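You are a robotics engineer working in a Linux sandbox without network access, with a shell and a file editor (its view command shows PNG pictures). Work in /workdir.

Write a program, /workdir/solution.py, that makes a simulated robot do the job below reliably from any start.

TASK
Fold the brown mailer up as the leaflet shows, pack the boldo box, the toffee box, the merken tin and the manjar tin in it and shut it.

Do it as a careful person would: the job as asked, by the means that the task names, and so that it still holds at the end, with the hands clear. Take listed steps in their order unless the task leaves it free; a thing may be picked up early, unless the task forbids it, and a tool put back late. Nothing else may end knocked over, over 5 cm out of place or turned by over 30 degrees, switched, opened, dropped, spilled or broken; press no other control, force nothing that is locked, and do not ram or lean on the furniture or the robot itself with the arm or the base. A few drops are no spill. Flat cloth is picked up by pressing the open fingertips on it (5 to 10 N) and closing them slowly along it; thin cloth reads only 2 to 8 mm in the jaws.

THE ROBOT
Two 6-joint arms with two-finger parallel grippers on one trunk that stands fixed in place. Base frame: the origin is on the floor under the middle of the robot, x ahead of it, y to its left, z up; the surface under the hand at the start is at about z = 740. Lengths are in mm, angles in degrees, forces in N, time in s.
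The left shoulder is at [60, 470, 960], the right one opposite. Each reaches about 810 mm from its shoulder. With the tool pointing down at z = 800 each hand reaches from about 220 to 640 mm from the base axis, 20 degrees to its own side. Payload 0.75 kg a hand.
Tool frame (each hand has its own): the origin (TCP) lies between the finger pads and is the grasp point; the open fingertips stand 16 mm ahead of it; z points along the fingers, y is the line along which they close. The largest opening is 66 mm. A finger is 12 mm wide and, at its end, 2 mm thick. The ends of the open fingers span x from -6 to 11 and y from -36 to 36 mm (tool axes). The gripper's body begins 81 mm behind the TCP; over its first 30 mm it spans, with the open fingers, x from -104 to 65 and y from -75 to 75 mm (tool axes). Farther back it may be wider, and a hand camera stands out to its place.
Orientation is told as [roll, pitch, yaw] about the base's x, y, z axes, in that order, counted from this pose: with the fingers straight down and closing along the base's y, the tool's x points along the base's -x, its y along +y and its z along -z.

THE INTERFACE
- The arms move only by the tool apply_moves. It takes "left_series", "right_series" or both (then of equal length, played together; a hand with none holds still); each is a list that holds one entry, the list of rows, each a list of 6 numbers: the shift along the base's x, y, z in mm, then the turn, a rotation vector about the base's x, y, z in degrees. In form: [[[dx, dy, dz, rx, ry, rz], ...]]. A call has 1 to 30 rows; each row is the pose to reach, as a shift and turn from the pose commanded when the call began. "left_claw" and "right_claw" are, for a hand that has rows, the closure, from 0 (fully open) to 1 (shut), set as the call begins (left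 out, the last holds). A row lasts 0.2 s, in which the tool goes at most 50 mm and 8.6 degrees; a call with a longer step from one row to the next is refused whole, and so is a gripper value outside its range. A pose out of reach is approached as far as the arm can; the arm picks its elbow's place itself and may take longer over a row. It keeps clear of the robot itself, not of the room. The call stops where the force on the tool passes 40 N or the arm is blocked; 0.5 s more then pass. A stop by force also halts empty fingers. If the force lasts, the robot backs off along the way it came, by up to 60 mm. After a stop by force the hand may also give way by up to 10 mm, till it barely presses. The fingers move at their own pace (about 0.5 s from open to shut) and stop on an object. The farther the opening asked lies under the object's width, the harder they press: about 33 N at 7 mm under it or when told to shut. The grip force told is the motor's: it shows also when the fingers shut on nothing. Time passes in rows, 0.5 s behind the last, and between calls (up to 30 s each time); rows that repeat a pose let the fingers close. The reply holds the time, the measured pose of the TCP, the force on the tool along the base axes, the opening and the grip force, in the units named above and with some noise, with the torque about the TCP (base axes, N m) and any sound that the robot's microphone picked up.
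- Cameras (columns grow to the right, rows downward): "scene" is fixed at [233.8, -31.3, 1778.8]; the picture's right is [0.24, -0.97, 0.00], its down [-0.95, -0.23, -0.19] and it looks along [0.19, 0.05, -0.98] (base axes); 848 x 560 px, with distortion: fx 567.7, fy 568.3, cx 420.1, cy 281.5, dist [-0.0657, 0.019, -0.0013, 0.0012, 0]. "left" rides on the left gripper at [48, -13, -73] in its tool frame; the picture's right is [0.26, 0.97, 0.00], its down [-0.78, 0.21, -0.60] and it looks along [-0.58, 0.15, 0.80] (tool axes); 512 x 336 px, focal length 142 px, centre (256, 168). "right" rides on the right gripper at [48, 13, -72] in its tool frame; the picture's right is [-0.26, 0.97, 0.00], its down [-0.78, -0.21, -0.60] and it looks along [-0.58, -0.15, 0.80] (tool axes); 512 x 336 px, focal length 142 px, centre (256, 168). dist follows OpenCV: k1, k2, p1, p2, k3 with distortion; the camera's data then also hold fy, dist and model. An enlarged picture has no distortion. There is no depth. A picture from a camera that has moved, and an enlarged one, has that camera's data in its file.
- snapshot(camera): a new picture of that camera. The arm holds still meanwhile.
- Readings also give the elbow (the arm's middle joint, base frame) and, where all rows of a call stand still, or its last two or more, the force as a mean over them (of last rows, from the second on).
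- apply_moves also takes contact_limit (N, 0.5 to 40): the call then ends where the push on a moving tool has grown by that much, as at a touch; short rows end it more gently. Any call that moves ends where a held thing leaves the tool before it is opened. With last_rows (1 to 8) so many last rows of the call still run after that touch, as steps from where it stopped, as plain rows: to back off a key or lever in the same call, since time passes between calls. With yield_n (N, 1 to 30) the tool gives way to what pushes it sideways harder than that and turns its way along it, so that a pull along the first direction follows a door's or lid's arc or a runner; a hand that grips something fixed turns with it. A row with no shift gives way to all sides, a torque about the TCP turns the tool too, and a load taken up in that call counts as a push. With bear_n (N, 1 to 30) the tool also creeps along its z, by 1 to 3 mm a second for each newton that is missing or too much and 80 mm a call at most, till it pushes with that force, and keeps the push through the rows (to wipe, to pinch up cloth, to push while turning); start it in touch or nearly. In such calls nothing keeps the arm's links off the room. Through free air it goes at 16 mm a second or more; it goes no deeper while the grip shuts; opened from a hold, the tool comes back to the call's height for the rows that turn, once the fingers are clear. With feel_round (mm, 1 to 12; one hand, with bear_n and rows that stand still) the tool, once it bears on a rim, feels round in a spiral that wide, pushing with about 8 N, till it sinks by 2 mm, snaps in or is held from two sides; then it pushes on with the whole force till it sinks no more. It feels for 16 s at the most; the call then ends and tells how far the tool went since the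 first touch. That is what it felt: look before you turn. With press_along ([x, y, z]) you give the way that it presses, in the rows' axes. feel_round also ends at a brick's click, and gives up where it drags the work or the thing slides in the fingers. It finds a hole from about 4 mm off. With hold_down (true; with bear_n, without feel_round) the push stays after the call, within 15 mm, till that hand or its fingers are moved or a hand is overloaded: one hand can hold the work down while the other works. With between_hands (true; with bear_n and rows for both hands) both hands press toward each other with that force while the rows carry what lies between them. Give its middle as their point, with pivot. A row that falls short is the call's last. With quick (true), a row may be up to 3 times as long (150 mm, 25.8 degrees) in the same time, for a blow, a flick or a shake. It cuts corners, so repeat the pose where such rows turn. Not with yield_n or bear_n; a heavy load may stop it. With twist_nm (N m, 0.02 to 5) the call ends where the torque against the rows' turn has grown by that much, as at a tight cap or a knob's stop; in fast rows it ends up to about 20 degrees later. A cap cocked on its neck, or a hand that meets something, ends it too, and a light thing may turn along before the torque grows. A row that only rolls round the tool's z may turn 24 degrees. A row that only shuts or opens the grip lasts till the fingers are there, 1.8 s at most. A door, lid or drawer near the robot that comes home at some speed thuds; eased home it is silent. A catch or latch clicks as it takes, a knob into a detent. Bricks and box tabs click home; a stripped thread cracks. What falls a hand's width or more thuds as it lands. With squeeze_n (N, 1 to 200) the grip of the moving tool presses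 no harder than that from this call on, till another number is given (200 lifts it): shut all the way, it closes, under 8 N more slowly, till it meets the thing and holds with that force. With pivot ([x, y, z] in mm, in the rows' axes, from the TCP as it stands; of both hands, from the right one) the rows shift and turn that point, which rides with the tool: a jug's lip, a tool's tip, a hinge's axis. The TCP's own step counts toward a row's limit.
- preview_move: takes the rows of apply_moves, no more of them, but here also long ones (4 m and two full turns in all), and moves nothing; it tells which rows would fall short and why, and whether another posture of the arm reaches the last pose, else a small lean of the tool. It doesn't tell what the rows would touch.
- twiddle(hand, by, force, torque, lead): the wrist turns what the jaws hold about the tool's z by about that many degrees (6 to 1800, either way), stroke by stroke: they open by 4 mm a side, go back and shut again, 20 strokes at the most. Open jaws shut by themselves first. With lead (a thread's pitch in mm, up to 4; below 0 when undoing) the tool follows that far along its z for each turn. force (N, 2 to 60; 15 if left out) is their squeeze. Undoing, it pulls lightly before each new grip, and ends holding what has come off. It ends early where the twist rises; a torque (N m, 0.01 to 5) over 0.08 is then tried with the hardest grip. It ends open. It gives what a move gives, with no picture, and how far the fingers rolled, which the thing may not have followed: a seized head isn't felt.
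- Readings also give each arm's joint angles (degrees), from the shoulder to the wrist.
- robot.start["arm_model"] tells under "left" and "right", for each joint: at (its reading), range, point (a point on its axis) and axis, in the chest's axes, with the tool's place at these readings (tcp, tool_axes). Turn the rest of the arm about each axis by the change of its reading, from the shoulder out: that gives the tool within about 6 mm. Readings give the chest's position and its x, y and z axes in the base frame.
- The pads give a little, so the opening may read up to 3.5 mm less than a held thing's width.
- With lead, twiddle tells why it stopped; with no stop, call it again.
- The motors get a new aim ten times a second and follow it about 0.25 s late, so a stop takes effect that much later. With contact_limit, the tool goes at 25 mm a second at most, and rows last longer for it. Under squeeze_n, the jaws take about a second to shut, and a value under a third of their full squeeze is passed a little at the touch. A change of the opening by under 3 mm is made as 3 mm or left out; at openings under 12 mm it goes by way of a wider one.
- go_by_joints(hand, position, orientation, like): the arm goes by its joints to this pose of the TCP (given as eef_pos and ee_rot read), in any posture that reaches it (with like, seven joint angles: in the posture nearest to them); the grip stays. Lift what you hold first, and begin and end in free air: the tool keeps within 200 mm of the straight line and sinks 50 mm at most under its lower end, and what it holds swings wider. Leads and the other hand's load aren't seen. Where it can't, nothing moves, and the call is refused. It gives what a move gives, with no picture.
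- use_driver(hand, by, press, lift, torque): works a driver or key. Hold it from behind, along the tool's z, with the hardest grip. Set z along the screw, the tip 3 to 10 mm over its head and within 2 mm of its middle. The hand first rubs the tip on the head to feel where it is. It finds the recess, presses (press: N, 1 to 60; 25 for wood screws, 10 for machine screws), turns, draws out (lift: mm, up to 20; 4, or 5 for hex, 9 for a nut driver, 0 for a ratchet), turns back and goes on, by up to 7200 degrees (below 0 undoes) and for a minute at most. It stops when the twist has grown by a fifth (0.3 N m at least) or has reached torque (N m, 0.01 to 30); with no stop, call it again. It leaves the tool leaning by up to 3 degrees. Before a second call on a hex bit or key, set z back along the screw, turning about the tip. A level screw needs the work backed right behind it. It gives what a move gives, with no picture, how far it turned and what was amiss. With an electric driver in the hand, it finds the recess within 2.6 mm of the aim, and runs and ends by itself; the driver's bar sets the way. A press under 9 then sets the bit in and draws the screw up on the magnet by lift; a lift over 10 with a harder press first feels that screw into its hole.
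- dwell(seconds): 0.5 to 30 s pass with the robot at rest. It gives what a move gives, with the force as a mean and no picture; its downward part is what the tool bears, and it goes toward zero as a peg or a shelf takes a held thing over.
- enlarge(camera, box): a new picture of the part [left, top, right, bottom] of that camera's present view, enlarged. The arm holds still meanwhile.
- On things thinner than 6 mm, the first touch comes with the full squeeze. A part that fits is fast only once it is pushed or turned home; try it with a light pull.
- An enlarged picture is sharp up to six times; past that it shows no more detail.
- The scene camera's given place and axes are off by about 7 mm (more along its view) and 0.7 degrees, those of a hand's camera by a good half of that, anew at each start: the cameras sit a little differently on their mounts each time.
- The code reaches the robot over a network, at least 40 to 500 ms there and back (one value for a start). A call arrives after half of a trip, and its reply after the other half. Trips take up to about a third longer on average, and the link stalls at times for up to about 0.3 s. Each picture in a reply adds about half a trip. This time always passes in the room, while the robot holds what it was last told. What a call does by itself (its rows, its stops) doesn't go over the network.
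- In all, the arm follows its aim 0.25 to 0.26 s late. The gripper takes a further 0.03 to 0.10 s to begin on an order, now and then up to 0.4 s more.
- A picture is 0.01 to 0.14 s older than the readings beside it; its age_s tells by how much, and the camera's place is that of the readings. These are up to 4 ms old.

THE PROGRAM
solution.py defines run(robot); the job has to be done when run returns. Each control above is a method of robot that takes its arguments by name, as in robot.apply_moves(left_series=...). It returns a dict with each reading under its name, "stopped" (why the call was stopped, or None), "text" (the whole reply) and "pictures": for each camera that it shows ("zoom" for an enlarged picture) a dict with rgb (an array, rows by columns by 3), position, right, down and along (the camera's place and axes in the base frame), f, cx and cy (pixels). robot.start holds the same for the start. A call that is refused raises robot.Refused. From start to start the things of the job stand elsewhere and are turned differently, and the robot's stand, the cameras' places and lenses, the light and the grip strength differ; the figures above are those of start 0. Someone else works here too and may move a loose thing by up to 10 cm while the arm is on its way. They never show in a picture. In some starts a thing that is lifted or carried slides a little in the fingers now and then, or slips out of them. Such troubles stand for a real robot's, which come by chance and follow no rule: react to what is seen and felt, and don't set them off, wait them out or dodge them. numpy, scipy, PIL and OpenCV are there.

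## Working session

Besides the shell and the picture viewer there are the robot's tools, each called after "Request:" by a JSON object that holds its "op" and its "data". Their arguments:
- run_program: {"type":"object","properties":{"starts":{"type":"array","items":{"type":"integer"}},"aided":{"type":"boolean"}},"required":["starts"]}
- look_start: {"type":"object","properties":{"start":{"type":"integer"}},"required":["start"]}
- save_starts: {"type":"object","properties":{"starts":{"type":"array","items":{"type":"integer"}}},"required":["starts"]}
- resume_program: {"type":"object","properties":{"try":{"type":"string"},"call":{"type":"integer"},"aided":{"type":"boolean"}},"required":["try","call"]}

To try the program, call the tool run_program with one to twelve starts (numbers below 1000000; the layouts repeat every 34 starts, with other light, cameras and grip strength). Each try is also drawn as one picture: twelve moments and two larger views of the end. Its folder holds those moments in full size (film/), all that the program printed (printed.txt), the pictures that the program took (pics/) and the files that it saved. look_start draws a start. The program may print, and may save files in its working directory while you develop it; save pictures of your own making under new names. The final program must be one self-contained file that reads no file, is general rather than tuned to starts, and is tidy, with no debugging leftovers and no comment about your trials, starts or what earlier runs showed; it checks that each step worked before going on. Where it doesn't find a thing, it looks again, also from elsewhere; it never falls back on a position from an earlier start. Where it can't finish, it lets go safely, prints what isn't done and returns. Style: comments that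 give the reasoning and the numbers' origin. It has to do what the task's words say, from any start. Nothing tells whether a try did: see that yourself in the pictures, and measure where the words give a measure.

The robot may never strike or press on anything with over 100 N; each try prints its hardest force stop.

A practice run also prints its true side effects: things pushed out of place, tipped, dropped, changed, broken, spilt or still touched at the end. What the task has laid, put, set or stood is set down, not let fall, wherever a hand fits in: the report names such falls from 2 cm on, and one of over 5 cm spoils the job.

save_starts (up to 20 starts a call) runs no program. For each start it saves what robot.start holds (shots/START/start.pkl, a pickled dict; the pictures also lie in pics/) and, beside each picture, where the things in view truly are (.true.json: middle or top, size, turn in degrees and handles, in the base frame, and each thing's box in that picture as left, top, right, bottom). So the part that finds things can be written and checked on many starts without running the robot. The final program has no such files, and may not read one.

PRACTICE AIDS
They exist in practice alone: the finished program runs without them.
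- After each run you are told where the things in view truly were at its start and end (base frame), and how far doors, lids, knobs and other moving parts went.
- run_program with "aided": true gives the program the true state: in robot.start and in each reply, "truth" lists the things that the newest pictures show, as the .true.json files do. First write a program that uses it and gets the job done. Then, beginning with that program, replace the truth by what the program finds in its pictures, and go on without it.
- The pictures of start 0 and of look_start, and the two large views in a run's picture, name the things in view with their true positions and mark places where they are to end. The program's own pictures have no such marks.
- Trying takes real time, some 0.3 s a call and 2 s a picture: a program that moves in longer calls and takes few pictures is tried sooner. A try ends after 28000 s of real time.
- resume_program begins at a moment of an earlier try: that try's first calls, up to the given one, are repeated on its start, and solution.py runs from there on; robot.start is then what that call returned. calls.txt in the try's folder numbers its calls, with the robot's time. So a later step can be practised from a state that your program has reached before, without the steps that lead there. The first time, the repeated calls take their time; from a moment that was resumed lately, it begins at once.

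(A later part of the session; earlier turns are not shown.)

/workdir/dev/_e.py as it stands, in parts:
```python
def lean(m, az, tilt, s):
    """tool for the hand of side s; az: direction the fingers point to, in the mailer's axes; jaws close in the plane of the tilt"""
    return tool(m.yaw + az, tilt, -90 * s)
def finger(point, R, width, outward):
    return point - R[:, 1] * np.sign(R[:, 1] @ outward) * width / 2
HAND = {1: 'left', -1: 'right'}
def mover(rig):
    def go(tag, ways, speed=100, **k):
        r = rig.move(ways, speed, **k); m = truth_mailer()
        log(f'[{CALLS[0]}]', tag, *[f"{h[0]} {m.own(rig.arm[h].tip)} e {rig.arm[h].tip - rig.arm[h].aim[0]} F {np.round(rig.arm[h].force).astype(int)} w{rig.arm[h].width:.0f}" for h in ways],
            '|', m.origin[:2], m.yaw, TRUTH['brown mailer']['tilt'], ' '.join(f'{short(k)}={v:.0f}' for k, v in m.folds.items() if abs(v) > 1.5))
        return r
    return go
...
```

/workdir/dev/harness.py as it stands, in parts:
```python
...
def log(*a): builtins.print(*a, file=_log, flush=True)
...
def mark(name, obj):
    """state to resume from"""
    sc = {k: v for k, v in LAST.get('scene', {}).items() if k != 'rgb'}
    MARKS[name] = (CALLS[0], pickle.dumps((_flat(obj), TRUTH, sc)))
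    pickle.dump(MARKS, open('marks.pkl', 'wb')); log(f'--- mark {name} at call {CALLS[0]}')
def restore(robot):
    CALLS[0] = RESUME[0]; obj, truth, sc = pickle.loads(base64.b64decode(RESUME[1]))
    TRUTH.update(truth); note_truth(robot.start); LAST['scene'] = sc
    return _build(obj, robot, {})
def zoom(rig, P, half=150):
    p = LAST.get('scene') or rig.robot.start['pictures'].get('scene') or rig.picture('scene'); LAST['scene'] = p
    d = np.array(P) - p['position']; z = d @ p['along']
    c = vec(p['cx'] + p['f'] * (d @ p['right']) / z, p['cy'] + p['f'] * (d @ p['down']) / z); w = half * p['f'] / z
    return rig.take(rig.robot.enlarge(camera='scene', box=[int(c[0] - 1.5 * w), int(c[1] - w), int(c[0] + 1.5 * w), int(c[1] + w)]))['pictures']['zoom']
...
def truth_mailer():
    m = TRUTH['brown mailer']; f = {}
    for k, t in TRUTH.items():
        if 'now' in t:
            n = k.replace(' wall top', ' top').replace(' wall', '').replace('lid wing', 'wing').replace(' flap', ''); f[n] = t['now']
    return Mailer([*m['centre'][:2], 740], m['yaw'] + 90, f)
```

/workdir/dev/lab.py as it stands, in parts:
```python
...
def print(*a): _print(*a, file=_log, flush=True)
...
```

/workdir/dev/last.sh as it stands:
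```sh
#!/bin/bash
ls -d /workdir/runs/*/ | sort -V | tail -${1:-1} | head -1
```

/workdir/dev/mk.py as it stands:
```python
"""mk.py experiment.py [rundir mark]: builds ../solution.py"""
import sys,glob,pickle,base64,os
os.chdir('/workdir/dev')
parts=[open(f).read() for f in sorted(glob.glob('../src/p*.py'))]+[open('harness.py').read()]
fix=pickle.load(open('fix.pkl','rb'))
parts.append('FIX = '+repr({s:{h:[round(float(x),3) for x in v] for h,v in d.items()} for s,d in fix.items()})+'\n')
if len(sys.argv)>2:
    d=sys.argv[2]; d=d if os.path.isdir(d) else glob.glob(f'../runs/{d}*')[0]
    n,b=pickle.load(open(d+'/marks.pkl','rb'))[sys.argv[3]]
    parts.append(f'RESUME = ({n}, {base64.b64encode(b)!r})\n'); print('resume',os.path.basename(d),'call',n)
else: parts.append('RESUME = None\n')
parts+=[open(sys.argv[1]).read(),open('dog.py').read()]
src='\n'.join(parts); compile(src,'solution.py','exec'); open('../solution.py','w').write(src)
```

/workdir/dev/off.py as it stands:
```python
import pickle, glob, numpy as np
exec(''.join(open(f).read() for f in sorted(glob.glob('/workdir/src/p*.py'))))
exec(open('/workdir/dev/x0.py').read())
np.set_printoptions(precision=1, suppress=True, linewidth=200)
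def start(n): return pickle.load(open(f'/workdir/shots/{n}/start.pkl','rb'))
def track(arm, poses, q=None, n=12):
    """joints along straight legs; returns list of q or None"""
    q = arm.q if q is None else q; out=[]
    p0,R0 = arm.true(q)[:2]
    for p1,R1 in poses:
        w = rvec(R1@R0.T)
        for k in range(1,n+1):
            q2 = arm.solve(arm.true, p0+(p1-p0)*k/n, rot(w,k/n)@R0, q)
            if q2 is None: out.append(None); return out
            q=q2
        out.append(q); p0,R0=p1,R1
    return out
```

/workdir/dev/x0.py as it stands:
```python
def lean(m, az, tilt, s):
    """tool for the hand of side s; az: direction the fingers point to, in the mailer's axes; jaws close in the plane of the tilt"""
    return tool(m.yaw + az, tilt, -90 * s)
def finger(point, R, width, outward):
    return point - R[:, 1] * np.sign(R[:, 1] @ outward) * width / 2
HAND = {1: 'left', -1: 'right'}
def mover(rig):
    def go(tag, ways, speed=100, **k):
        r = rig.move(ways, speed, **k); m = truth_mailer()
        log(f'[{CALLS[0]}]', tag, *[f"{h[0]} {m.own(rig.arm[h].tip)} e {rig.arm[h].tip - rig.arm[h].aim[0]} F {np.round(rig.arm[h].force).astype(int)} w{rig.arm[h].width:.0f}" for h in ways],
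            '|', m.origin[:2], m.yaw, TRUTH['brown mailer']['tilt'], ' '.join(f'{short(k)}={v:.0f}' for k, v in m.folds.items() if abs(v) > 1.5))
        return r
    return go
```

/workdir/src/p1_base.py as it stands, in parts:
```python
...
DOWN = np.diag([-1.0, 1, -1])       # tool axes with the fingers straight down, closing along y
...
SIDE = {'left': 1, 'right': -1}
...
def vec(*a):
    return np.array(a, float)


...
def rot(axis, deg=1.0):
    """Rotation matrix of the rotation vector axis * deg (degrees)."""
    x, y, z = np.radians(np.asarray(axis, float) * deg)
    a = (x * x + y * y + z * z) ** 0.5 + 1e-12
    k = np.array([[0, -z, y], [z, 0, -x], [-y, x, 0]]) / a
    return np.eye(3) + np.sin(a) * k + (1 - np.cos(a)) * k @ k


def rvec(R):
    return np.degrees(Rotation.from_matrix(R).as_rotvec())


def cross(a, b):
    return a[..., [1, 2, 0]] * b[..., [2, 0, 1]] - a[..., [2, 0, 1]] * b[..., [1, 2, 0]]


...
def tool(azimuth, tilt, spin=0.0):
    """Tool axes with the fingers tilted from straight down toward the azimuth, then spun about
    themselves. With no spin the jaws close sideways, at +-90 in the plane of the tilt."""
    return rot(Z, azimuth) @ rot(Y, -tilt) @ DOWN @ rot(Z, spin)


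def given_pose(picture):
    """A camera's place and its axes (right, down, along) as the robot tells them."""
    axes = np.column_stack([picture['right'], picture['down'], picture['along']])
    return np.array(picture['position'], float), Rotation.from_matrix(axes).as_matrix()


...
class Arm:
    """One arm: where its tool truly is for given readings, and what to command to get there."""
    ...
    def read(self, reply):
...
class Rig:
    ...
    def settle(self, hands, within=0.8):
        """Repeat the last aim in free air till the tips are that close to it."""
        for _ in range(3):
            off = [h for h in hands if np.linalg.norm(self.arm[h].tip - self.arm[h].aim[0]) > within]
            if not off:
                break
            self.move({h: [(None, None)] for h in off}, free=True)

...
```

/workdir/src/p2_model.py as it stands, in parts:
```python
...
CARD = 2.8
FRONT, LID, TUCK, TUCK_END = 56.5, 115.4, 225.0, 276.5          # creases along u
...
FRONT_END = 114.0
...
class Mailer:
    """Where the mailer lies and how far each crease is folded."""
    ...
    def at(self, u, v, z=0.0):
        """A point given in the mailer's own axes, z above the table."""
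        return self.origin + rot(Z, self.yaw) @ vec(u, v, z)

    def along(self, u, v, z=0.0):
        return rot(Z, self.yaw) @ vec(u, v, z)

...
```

View /workdir/start0/pics/000_scene.png

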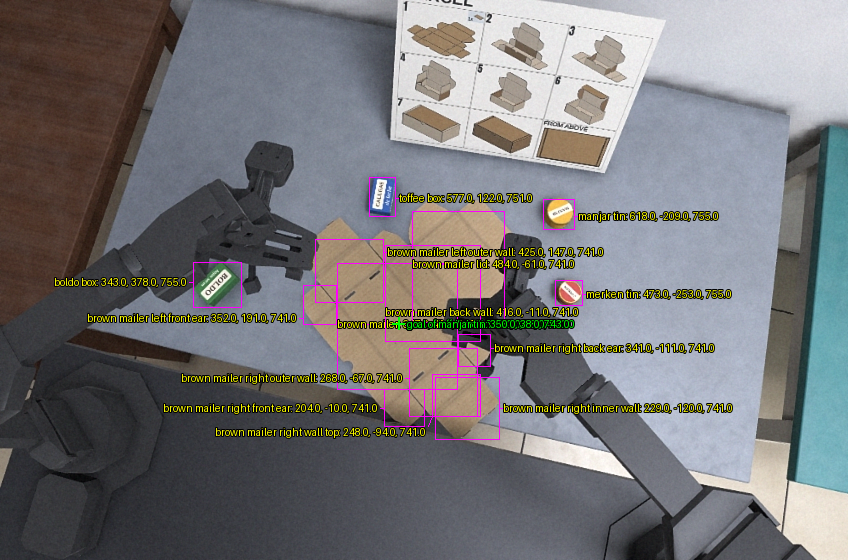

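```bash
cd /workdir/dev; cat > e12.py <<'EOF'
LIMIT = 700
@guarded
def run(robot):
    rig = restore(robot); go = mover(rig); m = truth_mailer()
    s = -1; W, H = HAND[s], HAND[-s]; arm = rig.arm[W]; out = m.along(0, s)
    R = lean(m, -90 * s, 50, s)
    def pad(th, v, r=42, z0=7):
        c, n = np.cos(np.radians(th)), np.sin(np.radians(th))
        return (finger(m.at(-FRONT - r * c - 9.4 * n * n, s * v, max(z0, 1.4 + r * n - 1.4 * c)), R, 66, out), R)
    go('pre', {W: [(finger(m.at(-92, 160 * s, 25), R, 66, out), R)]}, free=[W])
    go('pre', {W: [pad(0, 158, 34)]}, 50, free=[W])
    go('in', {W: [pad(0, 135, 36)]}, 50); go('in', {W: [pad(0, 114)]}, 50)
    mark('under', rig)
    for th, v in ((18, 106), (28, 98), (38, 92), (50, 88), (62, 88), (75, 88), (90, 88)):
        if go(f'w{th}', {W: [pad(th, v)]}, 50, hold=2): break
        log('      H', rig.arm[H].force, rig.arm[H].tip - rig.arm[H].aim[0])
    mark('w90', rig)
EOF
cat x0.py x1.py e12.py > _e.py; python3 mk.py _e.py 032 ear
```

```text
resume 032_start23 call 12
```

Request:
{"op": "resume_program", "data": {"try": "032_start23", "call": 12, "aided": true}}

```text
start 23: the program ran to its end; ended at 39 s after 11 calls; force stops 0; side effects: parcel is still touched; parcel right front ear is still touched; picture: runs/033_start23/film.png
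truly, at the start (base frame, mm): brown mailer middle [358.0, -11.0, 741.0], turned -96.0 degrees; boldo box middle [606.0, 305.0, 755.0], turned 84.0 degrees; brown mailer inside top [362.0, -12.0, 743.0], turned -96.0 degrees; toffee box middle [384.0, 352.0, 751.0], turned 166.0 degrees; merken tin middle [440.0, -312.0, 755.0], turned -35.0 degrees; manjar tin middle [524.0, -247.0, 755.0], turned -176.0 degrees; brown mailer left inner wall middle [379.0, 186.0, 741.0], turned to 0.0 degrees (shut 90.0, open 0.0); brown mailer right outer wall middle [343.0, -143.0, 741.0], turned to -0.0 degrees (shut 90.0, open 0.0); brown mailer left wall top middle [376.0, 154.0, 741.0], turned to 0.0 degrees (shut 90.0, open 0.0); brown mailer right wall top middle [340.0, -176.0, 741.0], turned to 0.0 degrees (shut 90.0, open 0.0); brown mailer right front ear middle [260.0, -126.0, 741.0], turned to -0.0 degrees (shut 90.0, open 0.0); brown mailer left outer wall middle [372.0, 121.0, 741.0], turned to -0.0 degrees (shut 90.0, open 0.0); brown mailer right inner wall middle [336.0, -208.0, 741.0], turned to 0.0 degrees (shut 90.0, open 0.0); brown mailer right back ear middle [428.0, -145.0, 741.0], turned to 0.0 degrees (shut 90.0, open 0.0); brown mailer left front ear middle [287.0, 122.0, 741.0], turned to -0.0 degrees (shut 90.0, open 0.0); brown mailer left back ear middle [455.0, 104.0, 741.0], turned to 0.0 degrees (shut 90.0, open 0.0)
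truly, at the end (base frame, mm): brown mailer middle [359.0, -11.0, 741.0], turned -97.0 degrees; boldo box middle [606.0, 305.0, 755.0], turned 84.0 degrees; brown mailer inside top [363.0, -11.0, 743.0], turned -97.0 degrees; toffee box middle [384.0, 352.0, 751.0], turned 166.0 degrees; merken tin middle [440.0, -312.0, 755.0], turned -35.0 degrees; manjar tin middle [524.0, -247.0, 755.0], turned -176.0 degrees; brown mailer right front ear middle [263.0, -93.0, 766.0], turned to 105.0 degrees (shut 90.0, open 0.0); brown mailer back wall middle [444.0, -21.0, 742.0], turned to 0.0 degrees (shut 90.0, open 0.0); brown mailer front wall middle [273.0, 0.0, 742.0], turned to 0.4 degrees (shut 90.0, open 0.0); brown mailer right outer wall middle [343.0, -143.0, 742.0], turned to 0.1 degrees (shut 90.0, open 0.0); brown mailer right back ear middle [428.0, -145.0, 742.0], turned to 0.0 degrees (shut 90.0, open 0.0); brown mailer right wall top middle [339.0, -175.0, 742.0], turned to -0.0 degrees (shut 90.0, open 0.0); brown mailer right inner wall middle [335.0, -207.0, 742.0], turned to -0.0 degrees (shut 90.0, open 0.0); brown mailer lid middle [528.0, -31.0, 742.0], turned to -0.0 degrees (shut 90.0, open 0.0); brown mailer left outer wall middle [374.0, 122.0, 742.0], turned to 0.1 degrees (shut 90.0, open 0.0); brown mailer left back ear middle [458.0, 103.0, 742.0], turned to 0.0 degrees (shut 90.0, open 0.0)
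truly, parts that move: brown mailer left inner wall turns from 90 (shut) to 0 (open) degrees: 0 at the start, 0 to 0 on the way, 0 at the end; brown mailer right outer wall turns from 90 (shut) to 0 (open) degrees: -0 at the start, -0 to 0.1 on the way, 0.1 at the end; brown mailer left wall top turns from 90 (shut) to 0 (open) degrees: 0 at the start, 0 to 0 on the way, 0 at the end; brown mailer right wall top turns from 90 (shut) to 0 (open) degrees: 0 at the start, 0 to 0 on the way, -0 at the end; brown mailer right front ear turns from 90 (shut) to 0 (open) degrees: -0 at the start, -0 to 110 on the way, 105 at the end; brown mailer left outer wall turns from 90 (shut) to 0 (open) degrees: -0 at the start, -0 to 0.1 on the way, 0.1 at the end; brown mailer right inner wall turns from 90 (shut) to 0 (open) degrees: 0 at the start, 0 to 0 on the way, -0 at the end; brown mailer right back ear turns from 90 (shut) to 0 (open) degrees: 0 at the start, 0 to 0 on the way, 0 at the end
```

```bash
cd /workdir; cat $(dev/last.sh)/log.txt | cut -c1-200
```

```text
[13] pre r [ -94.  -139.6   48.4] e [-2.1 -0.5 -1.9] F [1 1 5] w66 | [358. -11.] -7.0 0 Rfear=15
[14] pre r [ -90.7 -135.9   33. ] e [-0.1  0.9  0.7] F [-4 -3  6] w66 | [358. -11.] -7.0 0 Rfear=15
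[15] in r [ -91.  -113.9   32.8] e [ 1.5 -0.3  0.5] F [-4 -6  6] w66 | [358. -11.] -7.0 0 Rfear=17
[16] in r [-97.9 -93.2  31.6] e [ 0.5 -0.5 -0.7] F [-3 -6  5] w66 | [358. -11.] -7.0 0 Rfear=29
--- mark under at call 16
[17] w18 r [-96.7 -86.5  35.8] e [ 0.5 -1.8 -2.5] F [-2 -4 -9] w66 | [358. -11.] -7.0 0 Rfear=40
      H [-1.3  1.8 16.8] [ 3.   2.4 -1.3]
[18] w28 r [-96.7 -79.1  40.3] e [-0.3 -2.2 -4.9] F [ -2  -4 -12] w66 | [359. -11.] -7.0 0 f=2 Rfear=78
      H [-1.8  2.  18.2] [ 3.1  2.5 -1.3]
[19] w38 r [-92.4 -71.   52.2] e [ 1.7 -0.3  0.8] F [-1 -3 -9] w66 | [359. -11.] -7.0 0 Rfear=105
      H [-1.3  1.9 16.5] [ 3.1  2.5 -1.2]
[20] w50 r [-87.8 -66.3  58.5] e [2.3 0.4 0.6] F [-1 -3 -8] w66 | [359. -11.] -7.0 0 Rfear=110
      H [-0.7  1.8 17.9] [ 3.1  2.5 -1.2]
[21] w62 r [-83.1 -66.6  63.2] e [1.5 0.1 0.1] F [ 0 -2 -8] w66 | [359. -11.] -7.0 0 Rfear=108
      H [-2.7  1.3 16.5] [ 3.1  2.5 -1.2]
[22] w75 r [-74.5 -67.4  66.4] e [ 2.6 -0.8 -0.5] F [-1 -1 -7] w66 | [359. -11.] -7.0 0 Rfear=105
      H [-1.4  2.  17.1] [ 3.1  2.5 -1.2]
[23] w90 r [-67.1 -67.2  67.6] e [-0.2 -0.3 -1.1] F [-6 -6  4] w66 | [359. -11.] -7.0 0 Rfear=105
      H [-1.8  0.8 17. ] [ 3.1  2.5 -1.2]
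--- mark w90 at call 23
```

```bash
cd /workdir/dev
cat > _t.py <<'EOF'
exec(open('off.py').read())
st = start(23)
for hand, s in SIDE.items():
    arm = Arm(hand, st)
    print(hand, arm.range.T)
    for x0 in (300, 360):
      m = Mailer([x0, 0, 740], 0)
      for nm, u, o, v in (('front', -FRONT, -X, 60), ('front', -FRONT, -X, 108), ('back', FRONT, X, 108)):
        for sp in (90, -90):
          for tau in (0, 20):
            R0 = rot(X, -s * tau) @ tool(0, 0, sp); P = m.at(u, s * v, 3); a = np.cross(o, Z)
            qs = track(arm, [(P + 100 * Z, R0)] + [(P + rot(a, r) @ (27 * o), rot(a, r) @ R0) for r in (-30, 0, 30, 45, 60)])
            print(x0, nm, v, sp, tau, *[None if q is None else np.round(q[2:]).astype(int) for q in qs[1:]])
    break
EOF
timeout 100 python3 _t.py
```

```text
left [[-175. -104.    2. -175. -105. -175.]
 [ 175.   70.  178.  175.  126.  175.]]
300 front 60 90 0 [103 -46  43  29] [ 97   0  46 -21] [ 82  26  71 -46] [ 71  34  86 -50] [ 59  42 101 -50]
300 front 60 90 20 [121 -94  24  73] [115  26  19 -49] [100  47  53 -65] [ 92  51  69 -65] [ 82  55  84 -62]
300 front 60 -90 0 [105 -47  43 210] [ 98   0  45 159] [ 83  26  71 134] [ 73  34  86 129] [ 61  42 101 129]
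300 front 60 -90 20 [122 -96  24 256] [116  28  18 129] [102  47  52 114] [ 93  51  69 114] [ 83  55  84 117]
300 front 108 90 0 [115 -53  38  36] [109   0  40 -23] [ 94  26  67 -51] [ 84  33  82 -56] [ 73  39  97 -57]
300 front 108 90 20 [ 131 -110   25   90] [125  38  15 -64] [110  48  51 -73] [101  50  68 -71] [ 92  52  83 -68]
300 front 108 -90 0 [116 -54  38 217] [110   0  39 156] [ 95  26  66 128] [ 85  32  82 123] [ 75  38  97 122]
300 front 108 -90 20 [ 132 -113   25  272] [126  40  15 113] [111  48  51 106] [102  50  67 108] [ 93  52  82 111]
300 back 108 90 0 [ 53  19  88 -54] [ 83   0  53 -42] [102 -48  35   9] [108 -76  42  39] [110 -91  55  58]
300 back 108 90 20 [ 74  36  69 -68] [ 99  28  33 -70] [ 117 -103   10   58] [ 122 -127   30   83] [ 124 -129   51   87]
300 back 108 -90 0 [ 55  19  87 125] [ 85   0  52 138] [103 -49  35 189] [109 -77  41 220] [111 -92  55 239]
300 back 108 -90 20 [ 75  36  69 111] [100  28  33 109] [ 117 -108   10  243] [ 123 -129   30  264] [ 125 -131   51  268]
360 front 60 90 0 [100 -48  41  22] [ 90   0  50 -28] [ 69  24  79 -47] [ 55  32  96 -49] [ 34  42 114 -44]
360 front 60 90 20 [117 -98  20  69] [107  27  24 -55] [ 89  42  60 -64] [ 78  46  76 -62] [ 66  52  92 -57]
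360 front 60 -90 0 [102 -48  40 203] [ 91   0  49 152] [ 71  23  78 132] [ 57  31  95 131] [ 37  41 113 135]
360 front 60 -90 20 [ 118 -101   19  252] [108  28  24 123] [ 91  42  59 115] [ 80  46  76 118] [ 67  52  91 122]
360 front 108 90 0 [112 -55  36  29] [102   0  44 -31] [ 82  23  74 -53] [ 70  29  91 -55] [ 55  37 107 -54]
360 front 108 90 20 [ 127 -119   21   88] [117  34  21 -68] [ 99  42  58 -71] [ 88  45  75 -68] [ 77  49  91 -63]
360 front 108 -90 0 [113 -56  35 210] [103   0  43 149] [ 84  23  74 127] [ 71  29  90 124] [ 57  36 107 125]
360 front 108 -90 20 [ 128 -122   21  270] [118  36  21 110] [100  42  58 108] [ 89  45  75 111] [ 78  49  90 116]
360 back 108 90 0 None
360 back 108 90 20 [ 53  33  80 -64] [ 85  25  41 -70] [107 -70   6  19] [ 114 -131   24   79] [ 118 -137   45   85]
360 back 108 -90 0 None
360 back 108 -90 20 [ 54  33  80 115] [ 86  25  40 109] [108 -75   6 204] [ 115 -133   24  261] [ 118 -138   46  266]
```

```bash
cd /workdir/dev; cat > x2.py <<'EOF'
def edgeroll(rig, go, h, P, o, L, R0, tops, S=9, N=12, gap=2.5, pre=-2, tau_low=0):
    """P: point on the crease at the table; o: outward; L: crease to edge"""
    a = cross(o, Z); b = 66 - L - gap
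    B = P - (b + 1) * o + (CARD + 8 * abs(R0[2, 0])) * Z
    def pose(r, w, push=0, up=0):
        T = rot(a, r); return (B + T @ ((w / 2 + 1) * o) + up * Z, T @ R0, -push * Z)
    go('over', {h: [pose(pre, 66, 0, 90)]}, 200, claw={h: 0})
    go('above', {h: [pose(pre, 66, 0, 25)]}, 150, free=[h])
    go('pre', {h: [pose(pre, 66, 0, 8)]}, 60, free=[h]); rig.settle([h])
    go('down', {h: [pose(pre, 66), pose(pre, 66, N)]}, 40)
    w = 66 - gap
    go('shut', {h: [pose(pre, w, N)]}, 40, claw={h: 1}, squeeze_n=S, hold=6)
    for r in tops:
        w = rig.arm[h].width
        if go(f'roll{r}', {h: [pose(r, w, N)]}, 30, hold=2): break
        log('      T', LAST['r'][h + '_wrist_torque'], 'rot err', rvec(rig.arm[h].R @ rig.arm[h].aim[1].T))
    return pose
EOF
cat > e13.py <<'EOF'
LIMIT = 700
@guarded
def run(robot):
    rig = restore(robot); go = mover(rig); m = truth_mailer()
    s = -1; W = HAND[s]
    go('away', {'left': [(vec(330, 400, 940), DOWN)]}, 200)
    pose = edgeroll(rig, go, W, m.at(-FRONT, 60 * s), m.along(-1, 0), FRONT_END - FRONT, tool(m.yaw, 0, 90 * s), (5, 10, 20, 30, 40, 50, 60))
    mark('front60', rig)
    zoom(rig, m.at(0, 0, 50), 200)
EOF
cat x0.py x1.py x2.py e13.py > _e.py; python3 mk.py _e.py 028 park
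```

```text
resume 028_start23 call 2
```

Request:
{"op": "resume_program", "data": {"try": "028_start23", "call": 2, "aided": true}}

```text
start 23: the program ran to its end; ended at 27 s after 14 calls; force stops 0; side effects: none; picture: runs/034_start23/film.png
truly, at the start (base frame, mm): brown mailer middle [358.0, -11.0, 741.0], turned -96.0 degrees; boldo box middle [606.0, 305.0, 755.0], turned 84.0 degrees; brown mailer inside top [362.0, -12.0, 743.0], turned -96.0 degrees; toffee box middle [384.0, 352.0, 751.0], turned 166.0 degrees; merken tin middle [440.0, -312.0, 755.0], turned -35.0 degrees; manjar tin middle [524.0, -247.0, 755.0], turned -176.0 degrees; brown mailer left inner wall middle [379.0, 186.0, 741.0], turned to 0.0 degrees (shut 90.0, open 0.0); brown mailer right outer wall middle [343.0, -143.0, 741.0], turned to -0.0 degrees (shut 90.0, open 0.0); brown mailer left wall top middle [376.0, 154.0, 741.0], turned to 0.0 degrees (shut 90.0, open 0.0); brown mailer right wall top middle [340.0, -176.0, 741.0], turned to 0.0 degrees (shut 90.0, open 0.0); brown mailer right front ear middle [260.0, -126.0, 741.0], turned to -0.0 degrees (shut 90.0, open 0.0); brown mailer left outer wall middle [372.0, 121.0, 741.0], turned to -0.0 degrees (shut 90.0, open 0.0); brown mailer right inner wall middle [336.0, -208.0, 741.0], turned to 0.0 degrees (shut 90.0, open 0.0); brown mailer right back ear middle [428.0, -145.0, 741.0], turned to 0.0 degrees (shut 90.0, open 0.0); brown mailer left front ear middle [287.0, 122.0, 741.0], turned to -0.0 degrees (shut 90.0, open 0.0); brown mailer left back ear middle [455.0, 104.0, 741.0], turned to 0.0 degrees (shut 90.0, open 0.0)
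truly, at the end (base frame, mm): brown mailer middle [356.0, -12.0, 742.0], turned -97.0 degrees; boldo box middle [606.0, 305.0, 755.0], turned 84.0 degrees; brown mailer inside top [360.0, -12.0, 743.0], turned -97.0 degrees; toffee box middle [384.0, 352.0, 751.0], turned 166.0 degrees; merken tin middle [440.0, -312.0, 755.0], turned -35.0 degrees; manjar tin middle [524.0, -247.0, 755.0], turned -176.0 degrees; brown mailer front wall middle [271.0, -1.0, 747.0], turned to 11.5 degrees (shut 90.0, open 0.0); brown mailer right front ear middle [257.0, -125.0, 747.0], turned to 0.0 degrees (shut 90.0, open 0.0); brown mailer right outer wall middle [340.0, -144.0, 742.0], turned to 0.0 degrees (shut 90.0, open 0.0); brown mailer right wall top middle [336.0, -176.0, 742.0], turned to -0.0 degrees (shut 90.0, open 0.0); brown mailer right inner wall middle [332.0, -208.0, 742.0], turned to -0.0 degrees (shut 90.0, open 0.0); brown mailer back wall middle [441.0, -22.0, 742.0], turned to -0.0 degrees (shut 90.0, open 0.0); brown mailer right back ear middle [425.0, -146.0, 742.0], turned to 0.0 degrees (shut 90.0, open 0.0); brown mailer left front ear middle [287.0, 122.0, 747.0], turned to -0.0 degrees (shut 90.0, open 0.0); brown mailer left outer wall middle [372.0, 120.0, 742.0], turned to 0.1 degrees (shut 90.0, open 0.0); brown mailer left wall top middle [376.0, 153.0, 742.0], turned to -0.0 degrees (shut 90.0, open 0.0)
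truly, parts that move: brown mailer left inner wall turns from 90 (shut) to 0 (open) degrees: 0 at the start, 0 to 0 on the way, 0 at the end; brown mailer right outer wall turns from 90 (shut) to 0 (open) degrees: -0 at the start, -0 to -0 on the way, 0 at the end; brown mailer left wall top turns from 90 (shut) to 0 (open) degrees: 0 at the start, 0 to 0 on the way, -0 at the end; brown mailer right wall top turns from 90 (shut) to 0 (open) degrees: 0 at the start, 0 to 0 on the way, -0 at the end; brown mailer right front ear turns from 90 (shut) to 0 (open) degrees: -0 at the start, -0 to -0 on the way, 0 at the end; brown mailer left outer wall turns from 90 (shut) to 0 (open) degrees: -0 at the start, -0 to 0.2 on the way, 0.1 at the end; brown mailer right inner wall turns from 90 (shut) to 0 (open) degrees: 0 at the start, 0 to 0 on the way, -0 at the end; brown mailer right back ear turns from 90 (shut) to 0 (open) degrees: 0 at the start, 0 to 0 on the way, 0 at the end
EXC ows = self.plan(ways, speed)
  File "solution.py", line 228, in plan
    raise Failed(f'the {h} hand cannot reach {np.round(pose[0])}')
<run_path>.Failed: the right hand cannot reach [292. -64. 756.]
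```

```bash
cd /workdir; cat $(dev/last.sh)/log.txt | cut -c1-200
```

```text
[3] away l [-70.  408.2 198.8] e [ 1.   2.3 -1.2] F [10 -2 -1] w66 | [358. -11.] -6.0 0 
[4] over r [-83.4 -58.6  90.7] e [ 0.2  1.4 -0.9] F [ -6 -11   0] w66 | [358. -11.] -6.0 0 
[5] above r [-83.8 -60.3  24.7] e [-0.3 -0.3 -1.9] F [1 2 4] w66 | [358. -11.] -6.0 0 
[6] pre r [-83.7 -59.    9. ] e [-0.1  1.  -0.6] F [1 2 5] w66 | [358. -11.] -6.0 0 
[10] down r [-83.1 -61.    2.1] e [ 0.3 -1.   0.5] F [-1 -1 17] w66 | [358. -11.] -6.0 0 
[11] shut r [-82.6 -60.4   2.3] e [-0.4 -0.4  0.7] F [-2 -2 16] w66 | [358. -11.] -6.0 0 
[12] roll5 r [-82.6 -60.6   6.2] e [ 0.5 -0.6  0.5] F [ -7 -12  14] w65 | [358. -11.] -6.0 0 f=8
      T [0.1, -0.9, -0.03] rot err [-0.2 -0.2 -0.8]
[13] roll10 r [-81.8 -60.3   9.2] e [ 0.8 -0.3  0.6] F [-4 -5 14] w65 | [358. -11.] -6.0 0 f=14
      T [-0.32, -0.53, -0.07] rot err [-0.5  0.  -0.7]
[14] roll20 r [-81.8 -60.   14.7] e [0.1 0.1 0.5] F [ -7 -11  14] w63 | [359. -11.] -6.0 0 f=24
      T [0.17, -0.71, -0.15] rot err [-0.2  0.  -0.5]
[15] roll30 r [-79.9 -61.6  19.3] e [-2.3  1.2  0.3] F [ -9 -11  13] w59 | [359. -10.] -7.0 0 f=34
      T [0.06, -0.42, -0.04] rot err [-0.1  0.1  0.1]
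[16] roll40 r [-71.1 -61.4  14.8] e [-1.4 -1.2 -7.5] F [-9 -9  5] w31 | [356. -12.] -7.0 0 f=12
      T [0.1, -0.14, -0.05] rot err [-0.6 -0.  -0.2]
Traceback (most recent call last):
  File "solution.py", line 425, in run
    try: f(Logged(robot))
         ~^^^^^^^^^^^^^^^
  File "solution.py", line 508, in run
    pose = edgeroll(rig, go, W, m.at(-FRONT, 60 * s), m.along(-1, 0), FRONT_END - FRONT, tool(m.yaw, 0, 90 * s), (5, 10, 20, 30, 40, 50, 60))
  File "solution.py", line 499, in edgeroll
    if go(f'roll{r}', {h: [pose(r, w, N)]}, 30, hold=2): break
       ~~^^^^^^^^^^^^^^^^^^^^^^^^^^^^^^^^^^^^^^^^^^^^^^
  File "solution.py", line 447, in go
    r = rig.move(ways, speed, **k); m = truth_mailer()
  File "solution.py", line 237, in move
    rows = self.plan(ways, speed)
  File "solution.py", line 228, in plan
    raise Failed(f'the {h} hand cannot reach {np.round(pose[0])}')
<run_path>.Failed: the right hand cannot reach [292. -64. 756.]
```

```bash
cd /workdir/dev
cat > e14.py <<'EOF'
LIMIT = 700
@guarded
def run(robot):
    from PIL import Image
    rig = restore(robot); go = mover(rig); m = truth_mailer(); out = []
    go('away', {'left': [(vec(330, 400, 940), DOWN)]}, 200)
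    for sp in (0, -90):
        for claw in (0, 1):
            R = tool(75, 90, sp)
            go('pose', {'right': [(vec(330, 30, 960), R)]}, 200, claw={'right': claw}, hold=4, free=True)
            a = rig.arm['right']; p = zoom(rig, a.tip - 110 * a.R[:, 2], 150)
            out.append((p, a.tip, a.R))
    pickle.dump(out, open('hand.pkl', 'wb'))
EOF
cat x0.py x1.py x2.py e14.py > _e.py; python3 mk.py _e.py 028 park
```

```text
resume 028_start23 call 2
```

Request:
{"op": "resume_program", "data": {"try": "028_start23", "call": 2, "aided": true}}

```text
start 23: the program ran to its end; ended at 13 s after 5 calls; force stops 0; side effects: none; picture: runs/035_start23/film.png
truly, at the start (base frame, mm): brown mailer middle [358.0, -11.0, 741.0], turned -96.0 degrees; boldo box middle [606.0, 305.0, 755.0], turned 84.0 degrees; brown mailer inside top [362.0, -12.0, 743.0], turned -96.0 degrees; toffee box middle [384.0, 352.0, 751.0], turned 166.0 degrees; merken tin middle [440.0, -312.0, 755.0], turned -35.0 degrees; manjar tin middle [524.0, -247.0, 755.0], turned -176.0 degrees; brown mailer left inner wall middle [379.0, 186.0, 741.0], turned to 0.0 degrees (shut 90.0, open 0.0); brown mailer right outer wall middle [343.0, -143.0, 741.0], turned to -0.0 degrees (shut 90.0, open 0.0); brown mailer left wall top middle [376.0, 154.0, 741.0], turned to 0.0 degrees (shut 90.0, open 0.0); brown mailer right wall top middle [340.0, -176.0, 741.0], turned to 0.0 degrees (shut 90.0, open 0.0); brown mailer right front ear middle [260.0, -126.0, 741.0], turned to -0.0 degrees (shut 90.0, open 0.0); brown mailer left outer wall middle [372.0, 121.0, 741.0], turned to -0.0 degrees (shut 90.0, open 0.0); brown mailer right inner wall middle [336.0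, -208.0, 741.0], turned to 0.0 degrees (shut 90.0, open 0.0); brown mailer right back ear middle [428.0, -145.0, 741.0], turned to 0.0 degrees (shut 90.0, open 0.0); brown mailer left front ear middle [287.0, 122.0, 741.0], turned to -0.0 degrees (shut 90.0, open 0.0); brown mailer left back ear middle [455.0, 104.0, 741.0], turned to 0.0 degrees (shut 90.0, open 0.0)
truly, at the end (base frame, mm): brown mailer middle [358.0, -11.0, 741.0], turned -96.0 degrees; boldo box middle [606.0, 305.0, 755.0], turned 84.0 degrees; brown mailer inside top [362.0, -12.0, 743.0], turned -96.0 degrees; toffee box middle [384.0, 352.0, 751.0], turned 166.0 degrees; merken tin middle [440.0, -312.0, 755.0], turned -35.0 degrees; manjar tin middle [524.0, -247.0, 755.0], turned -176.0 degrees; brown mailer front wall middle [272.0, -2.0, 741.0], turned to 0.0 degrees (shut 90.0, open 0.0); brown mailer left front ear middle [287.0, 122.0, 741.0], turned to -0.0 degrees (shut 90.0, open 0.0); brown mailer left outer wall middle [372.0, 121.0, 741.0], turned to -0.0 degrees (shut 90.0, open 0.0); brown mailer back wall middle [443.0, -21.0, 741.0], turned to -0.0 degrees (shut 90.0, open 0.0); brown mailer left wall top middle [376.0, 154.0, 741.0], turned to 0.0 degrees (shut 90.0, open 0.0); brown mailer right front ear middle [260.0, -126.0, 741.0], turned to -0.0 degrees (shut 90.0, open 0.0); brown mailer right outer wall middle [343.0, -143.0, 741.0], turned to -0.0 degrees (shut 90.0, open 0.0); brown mailer left back ear middle [455.0, 104.0, 741.0], turned to 0.0 degrees (shut 90.0, open 0.0); brown mailer left inner wall middle [379.0, 186.0, 741.0], turned to 0.0 degrees (shut 90.0, open 0.0); brown mailer right back ear middle [428.0, -145.0, 741.0], turned to 0.0 degrees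 (shut 90.0, open 0.0)
truly, parts that move: brown mailer left inner wall turns from 90 (shut) to 0 (open) degrees: 0 at the start, 0 to 0 on the way, 0 at the end; brown mailer right outer wall turns from 90 (shut) to 0 (open) degrees: -0 at the start, -0 to -0 on the way, -0 at the end; brown mailer left wall top turns from 90 (shut) to 0 (open) degrees: 0 at the start, 0 to 0 on the way, 0 at the end; brown mailer right wall top turns from 90 (shut) to 0 (open) degrees: 0 at the start, 0 to 0 on the way, 0 at the end; brown mailer right front ear turns from 90 (shut) to 0 (open) degrees: -0 at the start, -0 to -0 on the way, -0 at the end; brown mailer left outer wall turns from 90 (shut) to 0 (open) degrees: -0 at the start, -0 to -0 on the way, -0 at the end; brown mailer right inner wall turns from 90 (shut) to 0 (open) degrees: 0 at the start, 0 to 0 on the way, 0 at the end; brown mailer right back ear turns from 90 (shut) to 0 (open) degrees: 0 at the start, 0 to 0 on the way, 0 at the end
EXC ows = self.plan(ways, speed)
  File "solution.py", line 228, in plan
    raise Failed(f'the {h} hand cannot reach {np.round(pose[0])}')
<run_path>.Failed: the right hand cannot reach [330.  30. 960.]
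```

```bash
cd /workdir; cat $(dev/last.sh)/log.txt | cut -c1-200; cat > dev/_t.py <<'EOF'
import pickle, numpy as np, cv2, subprocess
d = subprocess.check_output(['/workdir/dev/last.sh']).decode().strip()
import os; os.chdir('/workdir')
out = pickle.load(open(d + '/hand.pkl', 'rb')); ims = []
for i, (p, tip, R) in enumerate(out):
    ax = 1 if i < 2 else 0
    zz, aa = np.meshgrid(np.arange(20, -260, -0.4), np.arange(-115, 115, 0.4))
    P = tip + zz[..., None] * R[:, 2] + aa[..., None] * R[:, ax] - np.array(p['position'])
    z = P @ p['along']; x = p['cx'] + p['f'] * (P @ p['right']) / z; y = p['cy'] + p['f'] * (P @ p['down']) / z
    im = cv2.remap(p['rgb'], x.astype('f'), y.astype('f'), cv2.INTER_LINEAR); im = (255 * (im / 255.) ** 0.55).astype('uint8')
    for k in range(0, 260, 50): cv2.line(im, (int((20 + k) / .4), 0), (int((20 + k) / .4), 600), (255, 0, 0), 1); cv2.putText(im, str(k), (int((20 + k) / .4), 12), 0, .4, (255, 0, 0))
    for k in range(-100, 101, 50): cv2.line(im, (0, int((115 + k) / .4)), (800, int((115 + k) / .4)), (0, 0, 255), 1); cv2.putText(im, 'xy'[ax] + str(k), (0, int((115 + k) / .4)), 0, .4, (0, 0, 255))
    ims.append(im)
cv2.imwrite('tmp/hand.png', np.vstack([np.hstack(ims[:2]), np.hstack(ims[2:])])[..., ::-1])
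EOF
timeout 60 python3 dev/_t.py
```

```text
[3] away l [-70.  408.2 198.8] e [ 1.   2.3 -1.2] F [10 -2 -1] w66 | [358. -11.] -6.0 0 
[4] pose r [-33.   40.5 218.9] e [-0.5  2.8 -1.1] F [-6 -7  4] w66 | [358. -11.] -6.0 0 
[6] pose r [-30.4  36.  218. ] e [ 1.5 -2.  -2. ] F [ 8  8 -7] w0 | [358. -11.] -6.0 0 
Traceback (most recent call last):
  File "solution.py", line 425, in run
    try: f(Logged(robot))
         ~^^^^^^^^^^^^^^^
  File "solution.py", line 511, in run
    go('pose', {'right': [(vec(330, 30, 960), R)]}, 200, claw={'right': claw}, hold=4, free=True)
    ~~^^^^^^^^^^^^^^^^^^^^^^^^^^^^^^^^^^^^^^^^^^^^^^^^^^^^^^^^^^^^^^^^^^^^^^^^^^^^^^^^^^^^^^^^^^^
  File "solution.py", line 447, in go
    r = rig.move(ways, speed, **k); m = truth_mailer()
  File "solution.py", line 237, in move
    rows = self.plan(ways, speed)
  File "solution.py", line 228, in plan
    raise Failed(f'the {h} hand cannot reach {np.round(pose[0])}')
<run_path>.Failed: the right hand cannot reach [330.  30. 960.]
Traceback (most recent call last):
  File "/workdir/dev/_t.py", line 4, in <module>
    out = pickle.load(open(d + '/hand.pkl', 'rb')); ims = []
                      ~~~~^^^^^^^^^^^^^^^^^^^^^^^
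FileNotFoundError: [Errno 2] No such file or directory: '/workdir/runs/035_start23//hand.pkl'
```

View /workdir/tmp/hand.png

```text
The path /workdir/tmp/hand.png does not exist. Please provide a valid path.
```

```bash
cd /workdir/dev; sed -i 's/tool(75, 90, sp)/tool(58, 90, sp)/; s/vec(330, 30, 960)/vec(370, 30, 960)/; s/^    pickle.dump(out/            pickle.dump(out/' e14.py; cp _t.py handpic.py; cat x0.py x1.py x2.py e14.py > _e.py; python3 mk.py _e.py 028 park
```

```text
resume 028_start23 call 2
```

Request:
{"op": "resume_program", "data": {"try": "028_start23", "call": 2, "aided": false}}

```text
start 23: the program ran to its end; ended at 4 s after 1 calls; force stops 0; side effects: none; picture: runs/036_start23/film.png
truly, at the start (base frame, mm): brown mailer middle [358.0, -11.0, 741.0], turned -96.0 degrees; boldo box middle [606.0, 305.0, 755.0], turned 84.0 degrees; brown mailer inside top [362.0, -12.0, 743.0], turned -96.0 degrees; toffee box middle [384.0, 352.0, 751.0], turned 166.0 degrees; merken tin middle [440.0, -312.0, 755.0], turned -35.0 degrees; manjar tin middle [524.0, -247.0, 755.0], turned -176.0 degrees; brown mailer left inner wall middle [379.0, 186.0, 741.0], turned to 0.0 degrees (shut 90.0, open 0.0); brown mailer right outer wall middle [343.0, -143.0, 741.0], turned to -0.0 degrees (shut 90.0, open 0.0); brown mailer left wall top middle [376.0, 154.0, 741.0], turned to 0.0 degrees (shut 90.0, open 0.0); brown mailer right wall top middle [340.0, -176.0, 741.0], turned to 0.0 degrees (shut 90.0, open 0.0); brown mailer right front ear middle [260.0, -126.0, 741.0], turned to -0.0 degrees (shut 90.0, open 0.0); brown mailer left outer wall middle [372.0, 121.0, 741.0], turned to -0.0 degrees (shut 90.0, open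 0.0); brown mailer right inner wall middle [336.0, -208.0, 741.0], turned to 0.0 degrees (shut 90.0, open 0.0); brown mailer right back ear middle [428.0, -145.0, 741.0], turned to 0.0 degrees (shut 90.0, open 0.0); brown mailer left front ear middle [287.0, 122.0, 741.0], turned to -0.0 degrees (shut 90.0, open 0.0); brown mailer left back ear middle [455.0, 104.0, 741.0], turned to 0.0 degrees (shut 90.0, open 0.0)
truly, at the end (base frame, mm): brown mailer middle [358.0, -11.0, 741.0], turned -96.0 degrees; boldo box middle [606.0, 305.0, 755.0], turned 84.0 degrees; brown mailer inside top [362.0, -12.0, 743.0], turned -96.0 degrees; toffee box middle [384.0, 352.0, 751.0], turned 166.0 degrees; merken tin middle [440.0, -312.0, 755.0], turned -35.0 degrees; manjar tin middle [524.0, -247.0, 755.0], turned -176.0 degrees; brown mailer right inner wall middle [336.0, -208.0, 741.0], turned to 0.0 degrees (shut 90.0, open 0.0); brown mailer right wall top middle [340.0, -176.0, 741.0], turned to 0.0 degrees (shut 90.0, open 0.0); brown mailer right outer wall middle [343.0, -143.0, 741.0], turned to -0.0 degrees (shut 90.0, open 0.0); brown mailer right back ear middle [428.0, -145.0, 741.0], turned to 0.0 degrees (shut 90.0, open 0.0); brown mailer right front ear middle [260.0, -126.0, 741.0], turned to -0.0 degrees (shut 90.0, open 0.0); brown mailer right lid wing middle [516.0, -143.0, 741.0], turned to 0.0 degrees (shut 90.0, open 0.0); brown mailer left inner wall middle [379.0, 186.0, 741.0], turned to 0.0 degrees (shut 90.0, open 0.0); brown mailer back wall middle [443.0, -21.0, 741.0], turned to -0.0 degrees (shut 90.0, open 0.0); brown mailer front wall middle [272.0, -2.0, 741.0], turned to 0.0 degrees (shut 90.0, open 0.0); brown mailer left wall top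 middle [376.0, 154.0, 741.0], turned to 0.0 degrees (shut 90.0, open 0.0)
truly, parts that move: brown mailer left inner wall turns from 90 (shut) to 0 (open) degrees: 0 at the start, 0 to 0 on the way, 0 at the end; brown mailer right outer wall turns from 90 (shut) to 0 (open) degrees: -0 at the start, -0 to -0 on the way, -0 at the end; brown mailer left wall top turns from 90 (shut) to 0 (open) degrees: 0 at the start, 0 to 0 on the way, 0 at the end; brown mailer right wall top turns from 90 (shut) to 0 (open) degrees: 0 at the start, 0 to 0 on the way, 0 at the end; brown mailer right front ear turns from 90 (shut) to 0 (open) degrees: -0 at the start, -0 to -0 on the way, -0 at the end; brown mailer left outer wall turns from 90 (shut) to 0 (open) degrees: -0 at the start, -0 to -0 on the way, -0 at the end; brown mailer right inner wall turns from 90 (shut) to 0 (open) degrees: 0 at the start, 0 to 0 on the way, 0 at the end; brown mailer right back ear turns from 90 (shut) to 0 (open) degrees: 0 at the start, 0 to 0 on the way, 0 at the end
EXC ows = self.plan(ways, speed)
  File "solution.py", line 228, in plan
    raise Failed(f'the {h} hand cannot reach {np.round(pose[0])}')
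<run_path>.Failed: the right hand cannot reach [360. -40. 945.]
```

```bash
cd /workdir; cat $(dev/last.sh)/log.txt | cut -c1-200; timeout 60 python3 dev/handpic.py
```

```text
[3] away l [-70.  408.2 198.8] e [ 1.   2.3 -1.2] F [10 -2 -1] w66 | [358. -11.] -6.0 0 
Traceback (most recent call last):
  File "solution.py", line 425, in run
    try: f(Logged(robot))
         ~^^^^^^^^^^^^^^^
  File "solution.py", line 511, in run
    go('pose', {'right': [(vec(370, 30, 960), R)]}, 200, claw={'right': claw}, hold=4, free=True)
    ~~^^^^^^^^^^^^^^^^^^^^^^^^^^^^^^^^^^^^^^^^^^^^^^^^^^^^^^^^^^^^^^^^^^^^^^^^^^^^^^^^^^^^^^^^^^^
  File "solution.py", line 447, in go
    r = rig.move(ways, speed, **k); m = truth_mailer()
  File "solution.py", line 237, in move
    rows = self.plan(ways, speed)
  File "solution.py", line 228, in plan
    raise Failed(f'the {h} hand cannot reach {np.round(pose[0])}')
<run_path>.Failed: the right hand cannot reach [360. -40. 945.]
Traceback (most recent call last):
  File "/workdir/dev/handpic.py", line 4, in <module>
    out = pickle.load(open(d + '/hand.pkl', 'rb')); ims = []
                      ~~~~^^^^^^^^^^^^^^^^^^^^^^^
FileNotFoundError: [Errno 2] No such file or directory: '/workdir/runs/036_start23//hand.pkl'
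```

View /workdir/tmp/hand.png

```text
The path /workdir/tmp/hand.png does not exist. Please provide a valid path.
```

```bash
cd /workdir/dev; sed -i 's/tool(58, 90, sp)/tool(75, 90, sp)/; s/vec(370, 30, 960)/vec(330, 30, 960)/; s/(0, -90)/(0, 90)/' e14.py; cat x0.py x1.py x2.py e14.py > _e.py; python3 mk.py _e.py 028 park
```

```text
resume 028_start23 call 2
```

Request:
{"op": "resume_program", "data": {"try": "028_start23", "call": 2, "aided": true}}

```text
start 23: the program ran to its end; ended at 20 s after 9 calls; force stops 0; side effects: none; picture: runs/037_start23/film.png
truly, at the start (base frame, mm): brown mailer middle [358.0, -11.0, 741.0], turned -96.0 degrees; boldo box middle [606.0, 305.0, 755.0], turned 84.0 degrees; brown mailer inside top [362.0, -12.0, 743.0], turned -96.0 degrees; toffee box middle [384.0, 352.0, 751.0], turned 166.0 degrees; merken tin middle [440.0, -312.0, 755.0], turned -35.0 degrees; manjar tin middle [524.0, -247.0, 755.0], turned -176.0 degrees; brown mailer left inner wall middle [379.0, 186.0, 741.0], turned to 0.0 degrees (shut 90.0, open 0.0); brown mailer right outer wall middle [343.0, -143.0, 741.0], turned to -0.0 degrees (shut 90.0, open 0.0); brown mailer left wall top middle [376.0, 154.0, 741.0], turned to 0.0 degrees (shut 90.0, open 0.0); brown mailer right wall top middle [340.0, -176.0, 741.0], turned to 0.0 degrees (shut 90.0, open 0.0); brown mailer right front ear middle [260.0, -126.0, 741.0], turned to -0.0 degrees (shut 90.0, open 0.0); brown mailer left outer wall middle [372.0, 121.0, 741.0], turned to -0.0 degrees (shut 90.0, open 0.0); brown mailer right inner wall middle [336.0, -208.0, 741.0], turned to 0.0 degrees (shut 90.0, open 0.0); brown mailer right back ear middle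 [428.0, -145.0, 741.0], turned to 0.0 degrees (shut 90.0, open 0.0); brown mailer left front ear middle [287.0, 122.0, 741.0], turned to -0.0 degrees (shut 90.0, open 0.0); brown mailer left back ear middle [455.0, 104.0, 741.0], turned to 0.0 degrees (shut 90.0, open 0.0)
truly, at the end (base frame, mm): brown mailer middle [358.0, -11.0, 741.0], turned -96.0 degrees; boldo box middle [606.0, 305.0, 755.0], turned 84.0 degrees; brown mailer inside top [362.0, -12.0, 743.0], turned -96.0 degrees; toffee box middle [384.0, 352.0, 751.0], turned 166.0 degrees; merken tin middle [440.0, -312.0, 755.0], turned -35.0 degrees; manjar tin middle [524.0, -247.0, 755.0], turned -176.0 degrees; brown mailer front wall middle [272.0, -2.0, 741.0], turned to 0.0 degrees (shut 90.0, open 0.0); brown mailer left front ear middle [287.0, 122.0, 741.0], turned to -0.0 degrees (shut 90.0, open 0.0); brown mailer left outer wall middle [372.0, 121.0, 741.0], turned to -0.0 degrees (shut 90.0, open 0.0); brown mailer back wall middle [443.0, -21.0, 741.0], turned to -0.0 degrees (shut 90.0, open 0.0); brown mailer left wall top middle [376.0, 154.0, 741.0], turned to 0.0 degrees (shut 90.0, open 0.0); brown mailer right front ear middle [260.0, -126.0, 741.0], turned to -0.0 degrees (shut 90.0, open 0.0); brown mailer left back ear middle [455.0, 104.0, 741.0], turned to 0.0 degrees (shut 90.0, open 0.0); brown mailer right outer wall middle [343.0, -143.0, 741.0], turned to -0.0 degrees (shut 90.0, open 0.0); brown mailer left inner wall middle [379.0, 186.0, 741.0], turned to 0.0 degrees (shut 90.0, open 0.0); brown mailer right back ear middle [428.0, -145.0, 741.0], turned to 0.0 degrees (shut 90.0, open 0.0)
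truly, parts that move: brown mailer left inner wall turns from 90 (shut) to 0 (open) degrees: 0 at the start, 0 to 0 on the way, 0 at the end; brown mailer right outer wall turns from 90 (shut) to 0 (open) degrees: -0 at the start, -0 to -0 on the way, -0 at the end; brown mailer left wall top turns from 90 (shut) to 0 (open) degrees: 0 at the start, 0 to 0 on the way, 0 at the end; brown mailer right wall top turns from 90 (shut) to 0 (open) degrees: 0 at the start, 0 to 0 on the way, 0 at the end; brown mailer right front ear turns from 90 (shut) to 0 (open) degrees: -0 at the start, -0 to -0 on the way, -0 at the end; brown mailer left outer wall turns from 90 (shut) to 0 (open) degrees: -0 at the start, -0 to -0 on the way, -0 at the end; brown mailer right inner wall turns from 90 (shut) to 0 (open) degrees: 0 at the start, 0 to 0 on the way, 0 at the end; brown mailer right back ear turns from 90 (shut) to 0 (open) degrees: 0 at the start, 0 to 0 on the way, 0 at the end
```

```bash
cd /workdir; cat $(dev/last.sh)/log.txt | cut -c1-200; timeout 60 python3 dev/handpic.py
```

```text
[3] away l [-70.  408.2 198.8] e [ 1.   2.3 -1.2] F [10 -2 -1] w66 | [358. -11.] -6.0 0 
[4] pose r [-33.6  40.7 218.1] e [-1.1  3.  -1.9] F [-6 -7  5] w66 | [358. -11.] -6.0 0 
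[6] pose r [-30.7  36.5 219.1] e [ 1.3 -1.5 -0.9] F [ 7  7 -7] w0 | [358. -11.] -6.0 0 
[8] pose r [-29.6  38.9 221.8] e [2.6 0.7 1.8] F [1 0 0] w66 | [358. -11.] -6.0 0 
[10] pose r [-34.1  38.4 220.6] e [-1.9  0.7  0.6] F [ 4  5 -8] w0 | [358. -11.] -6.0 0 
```

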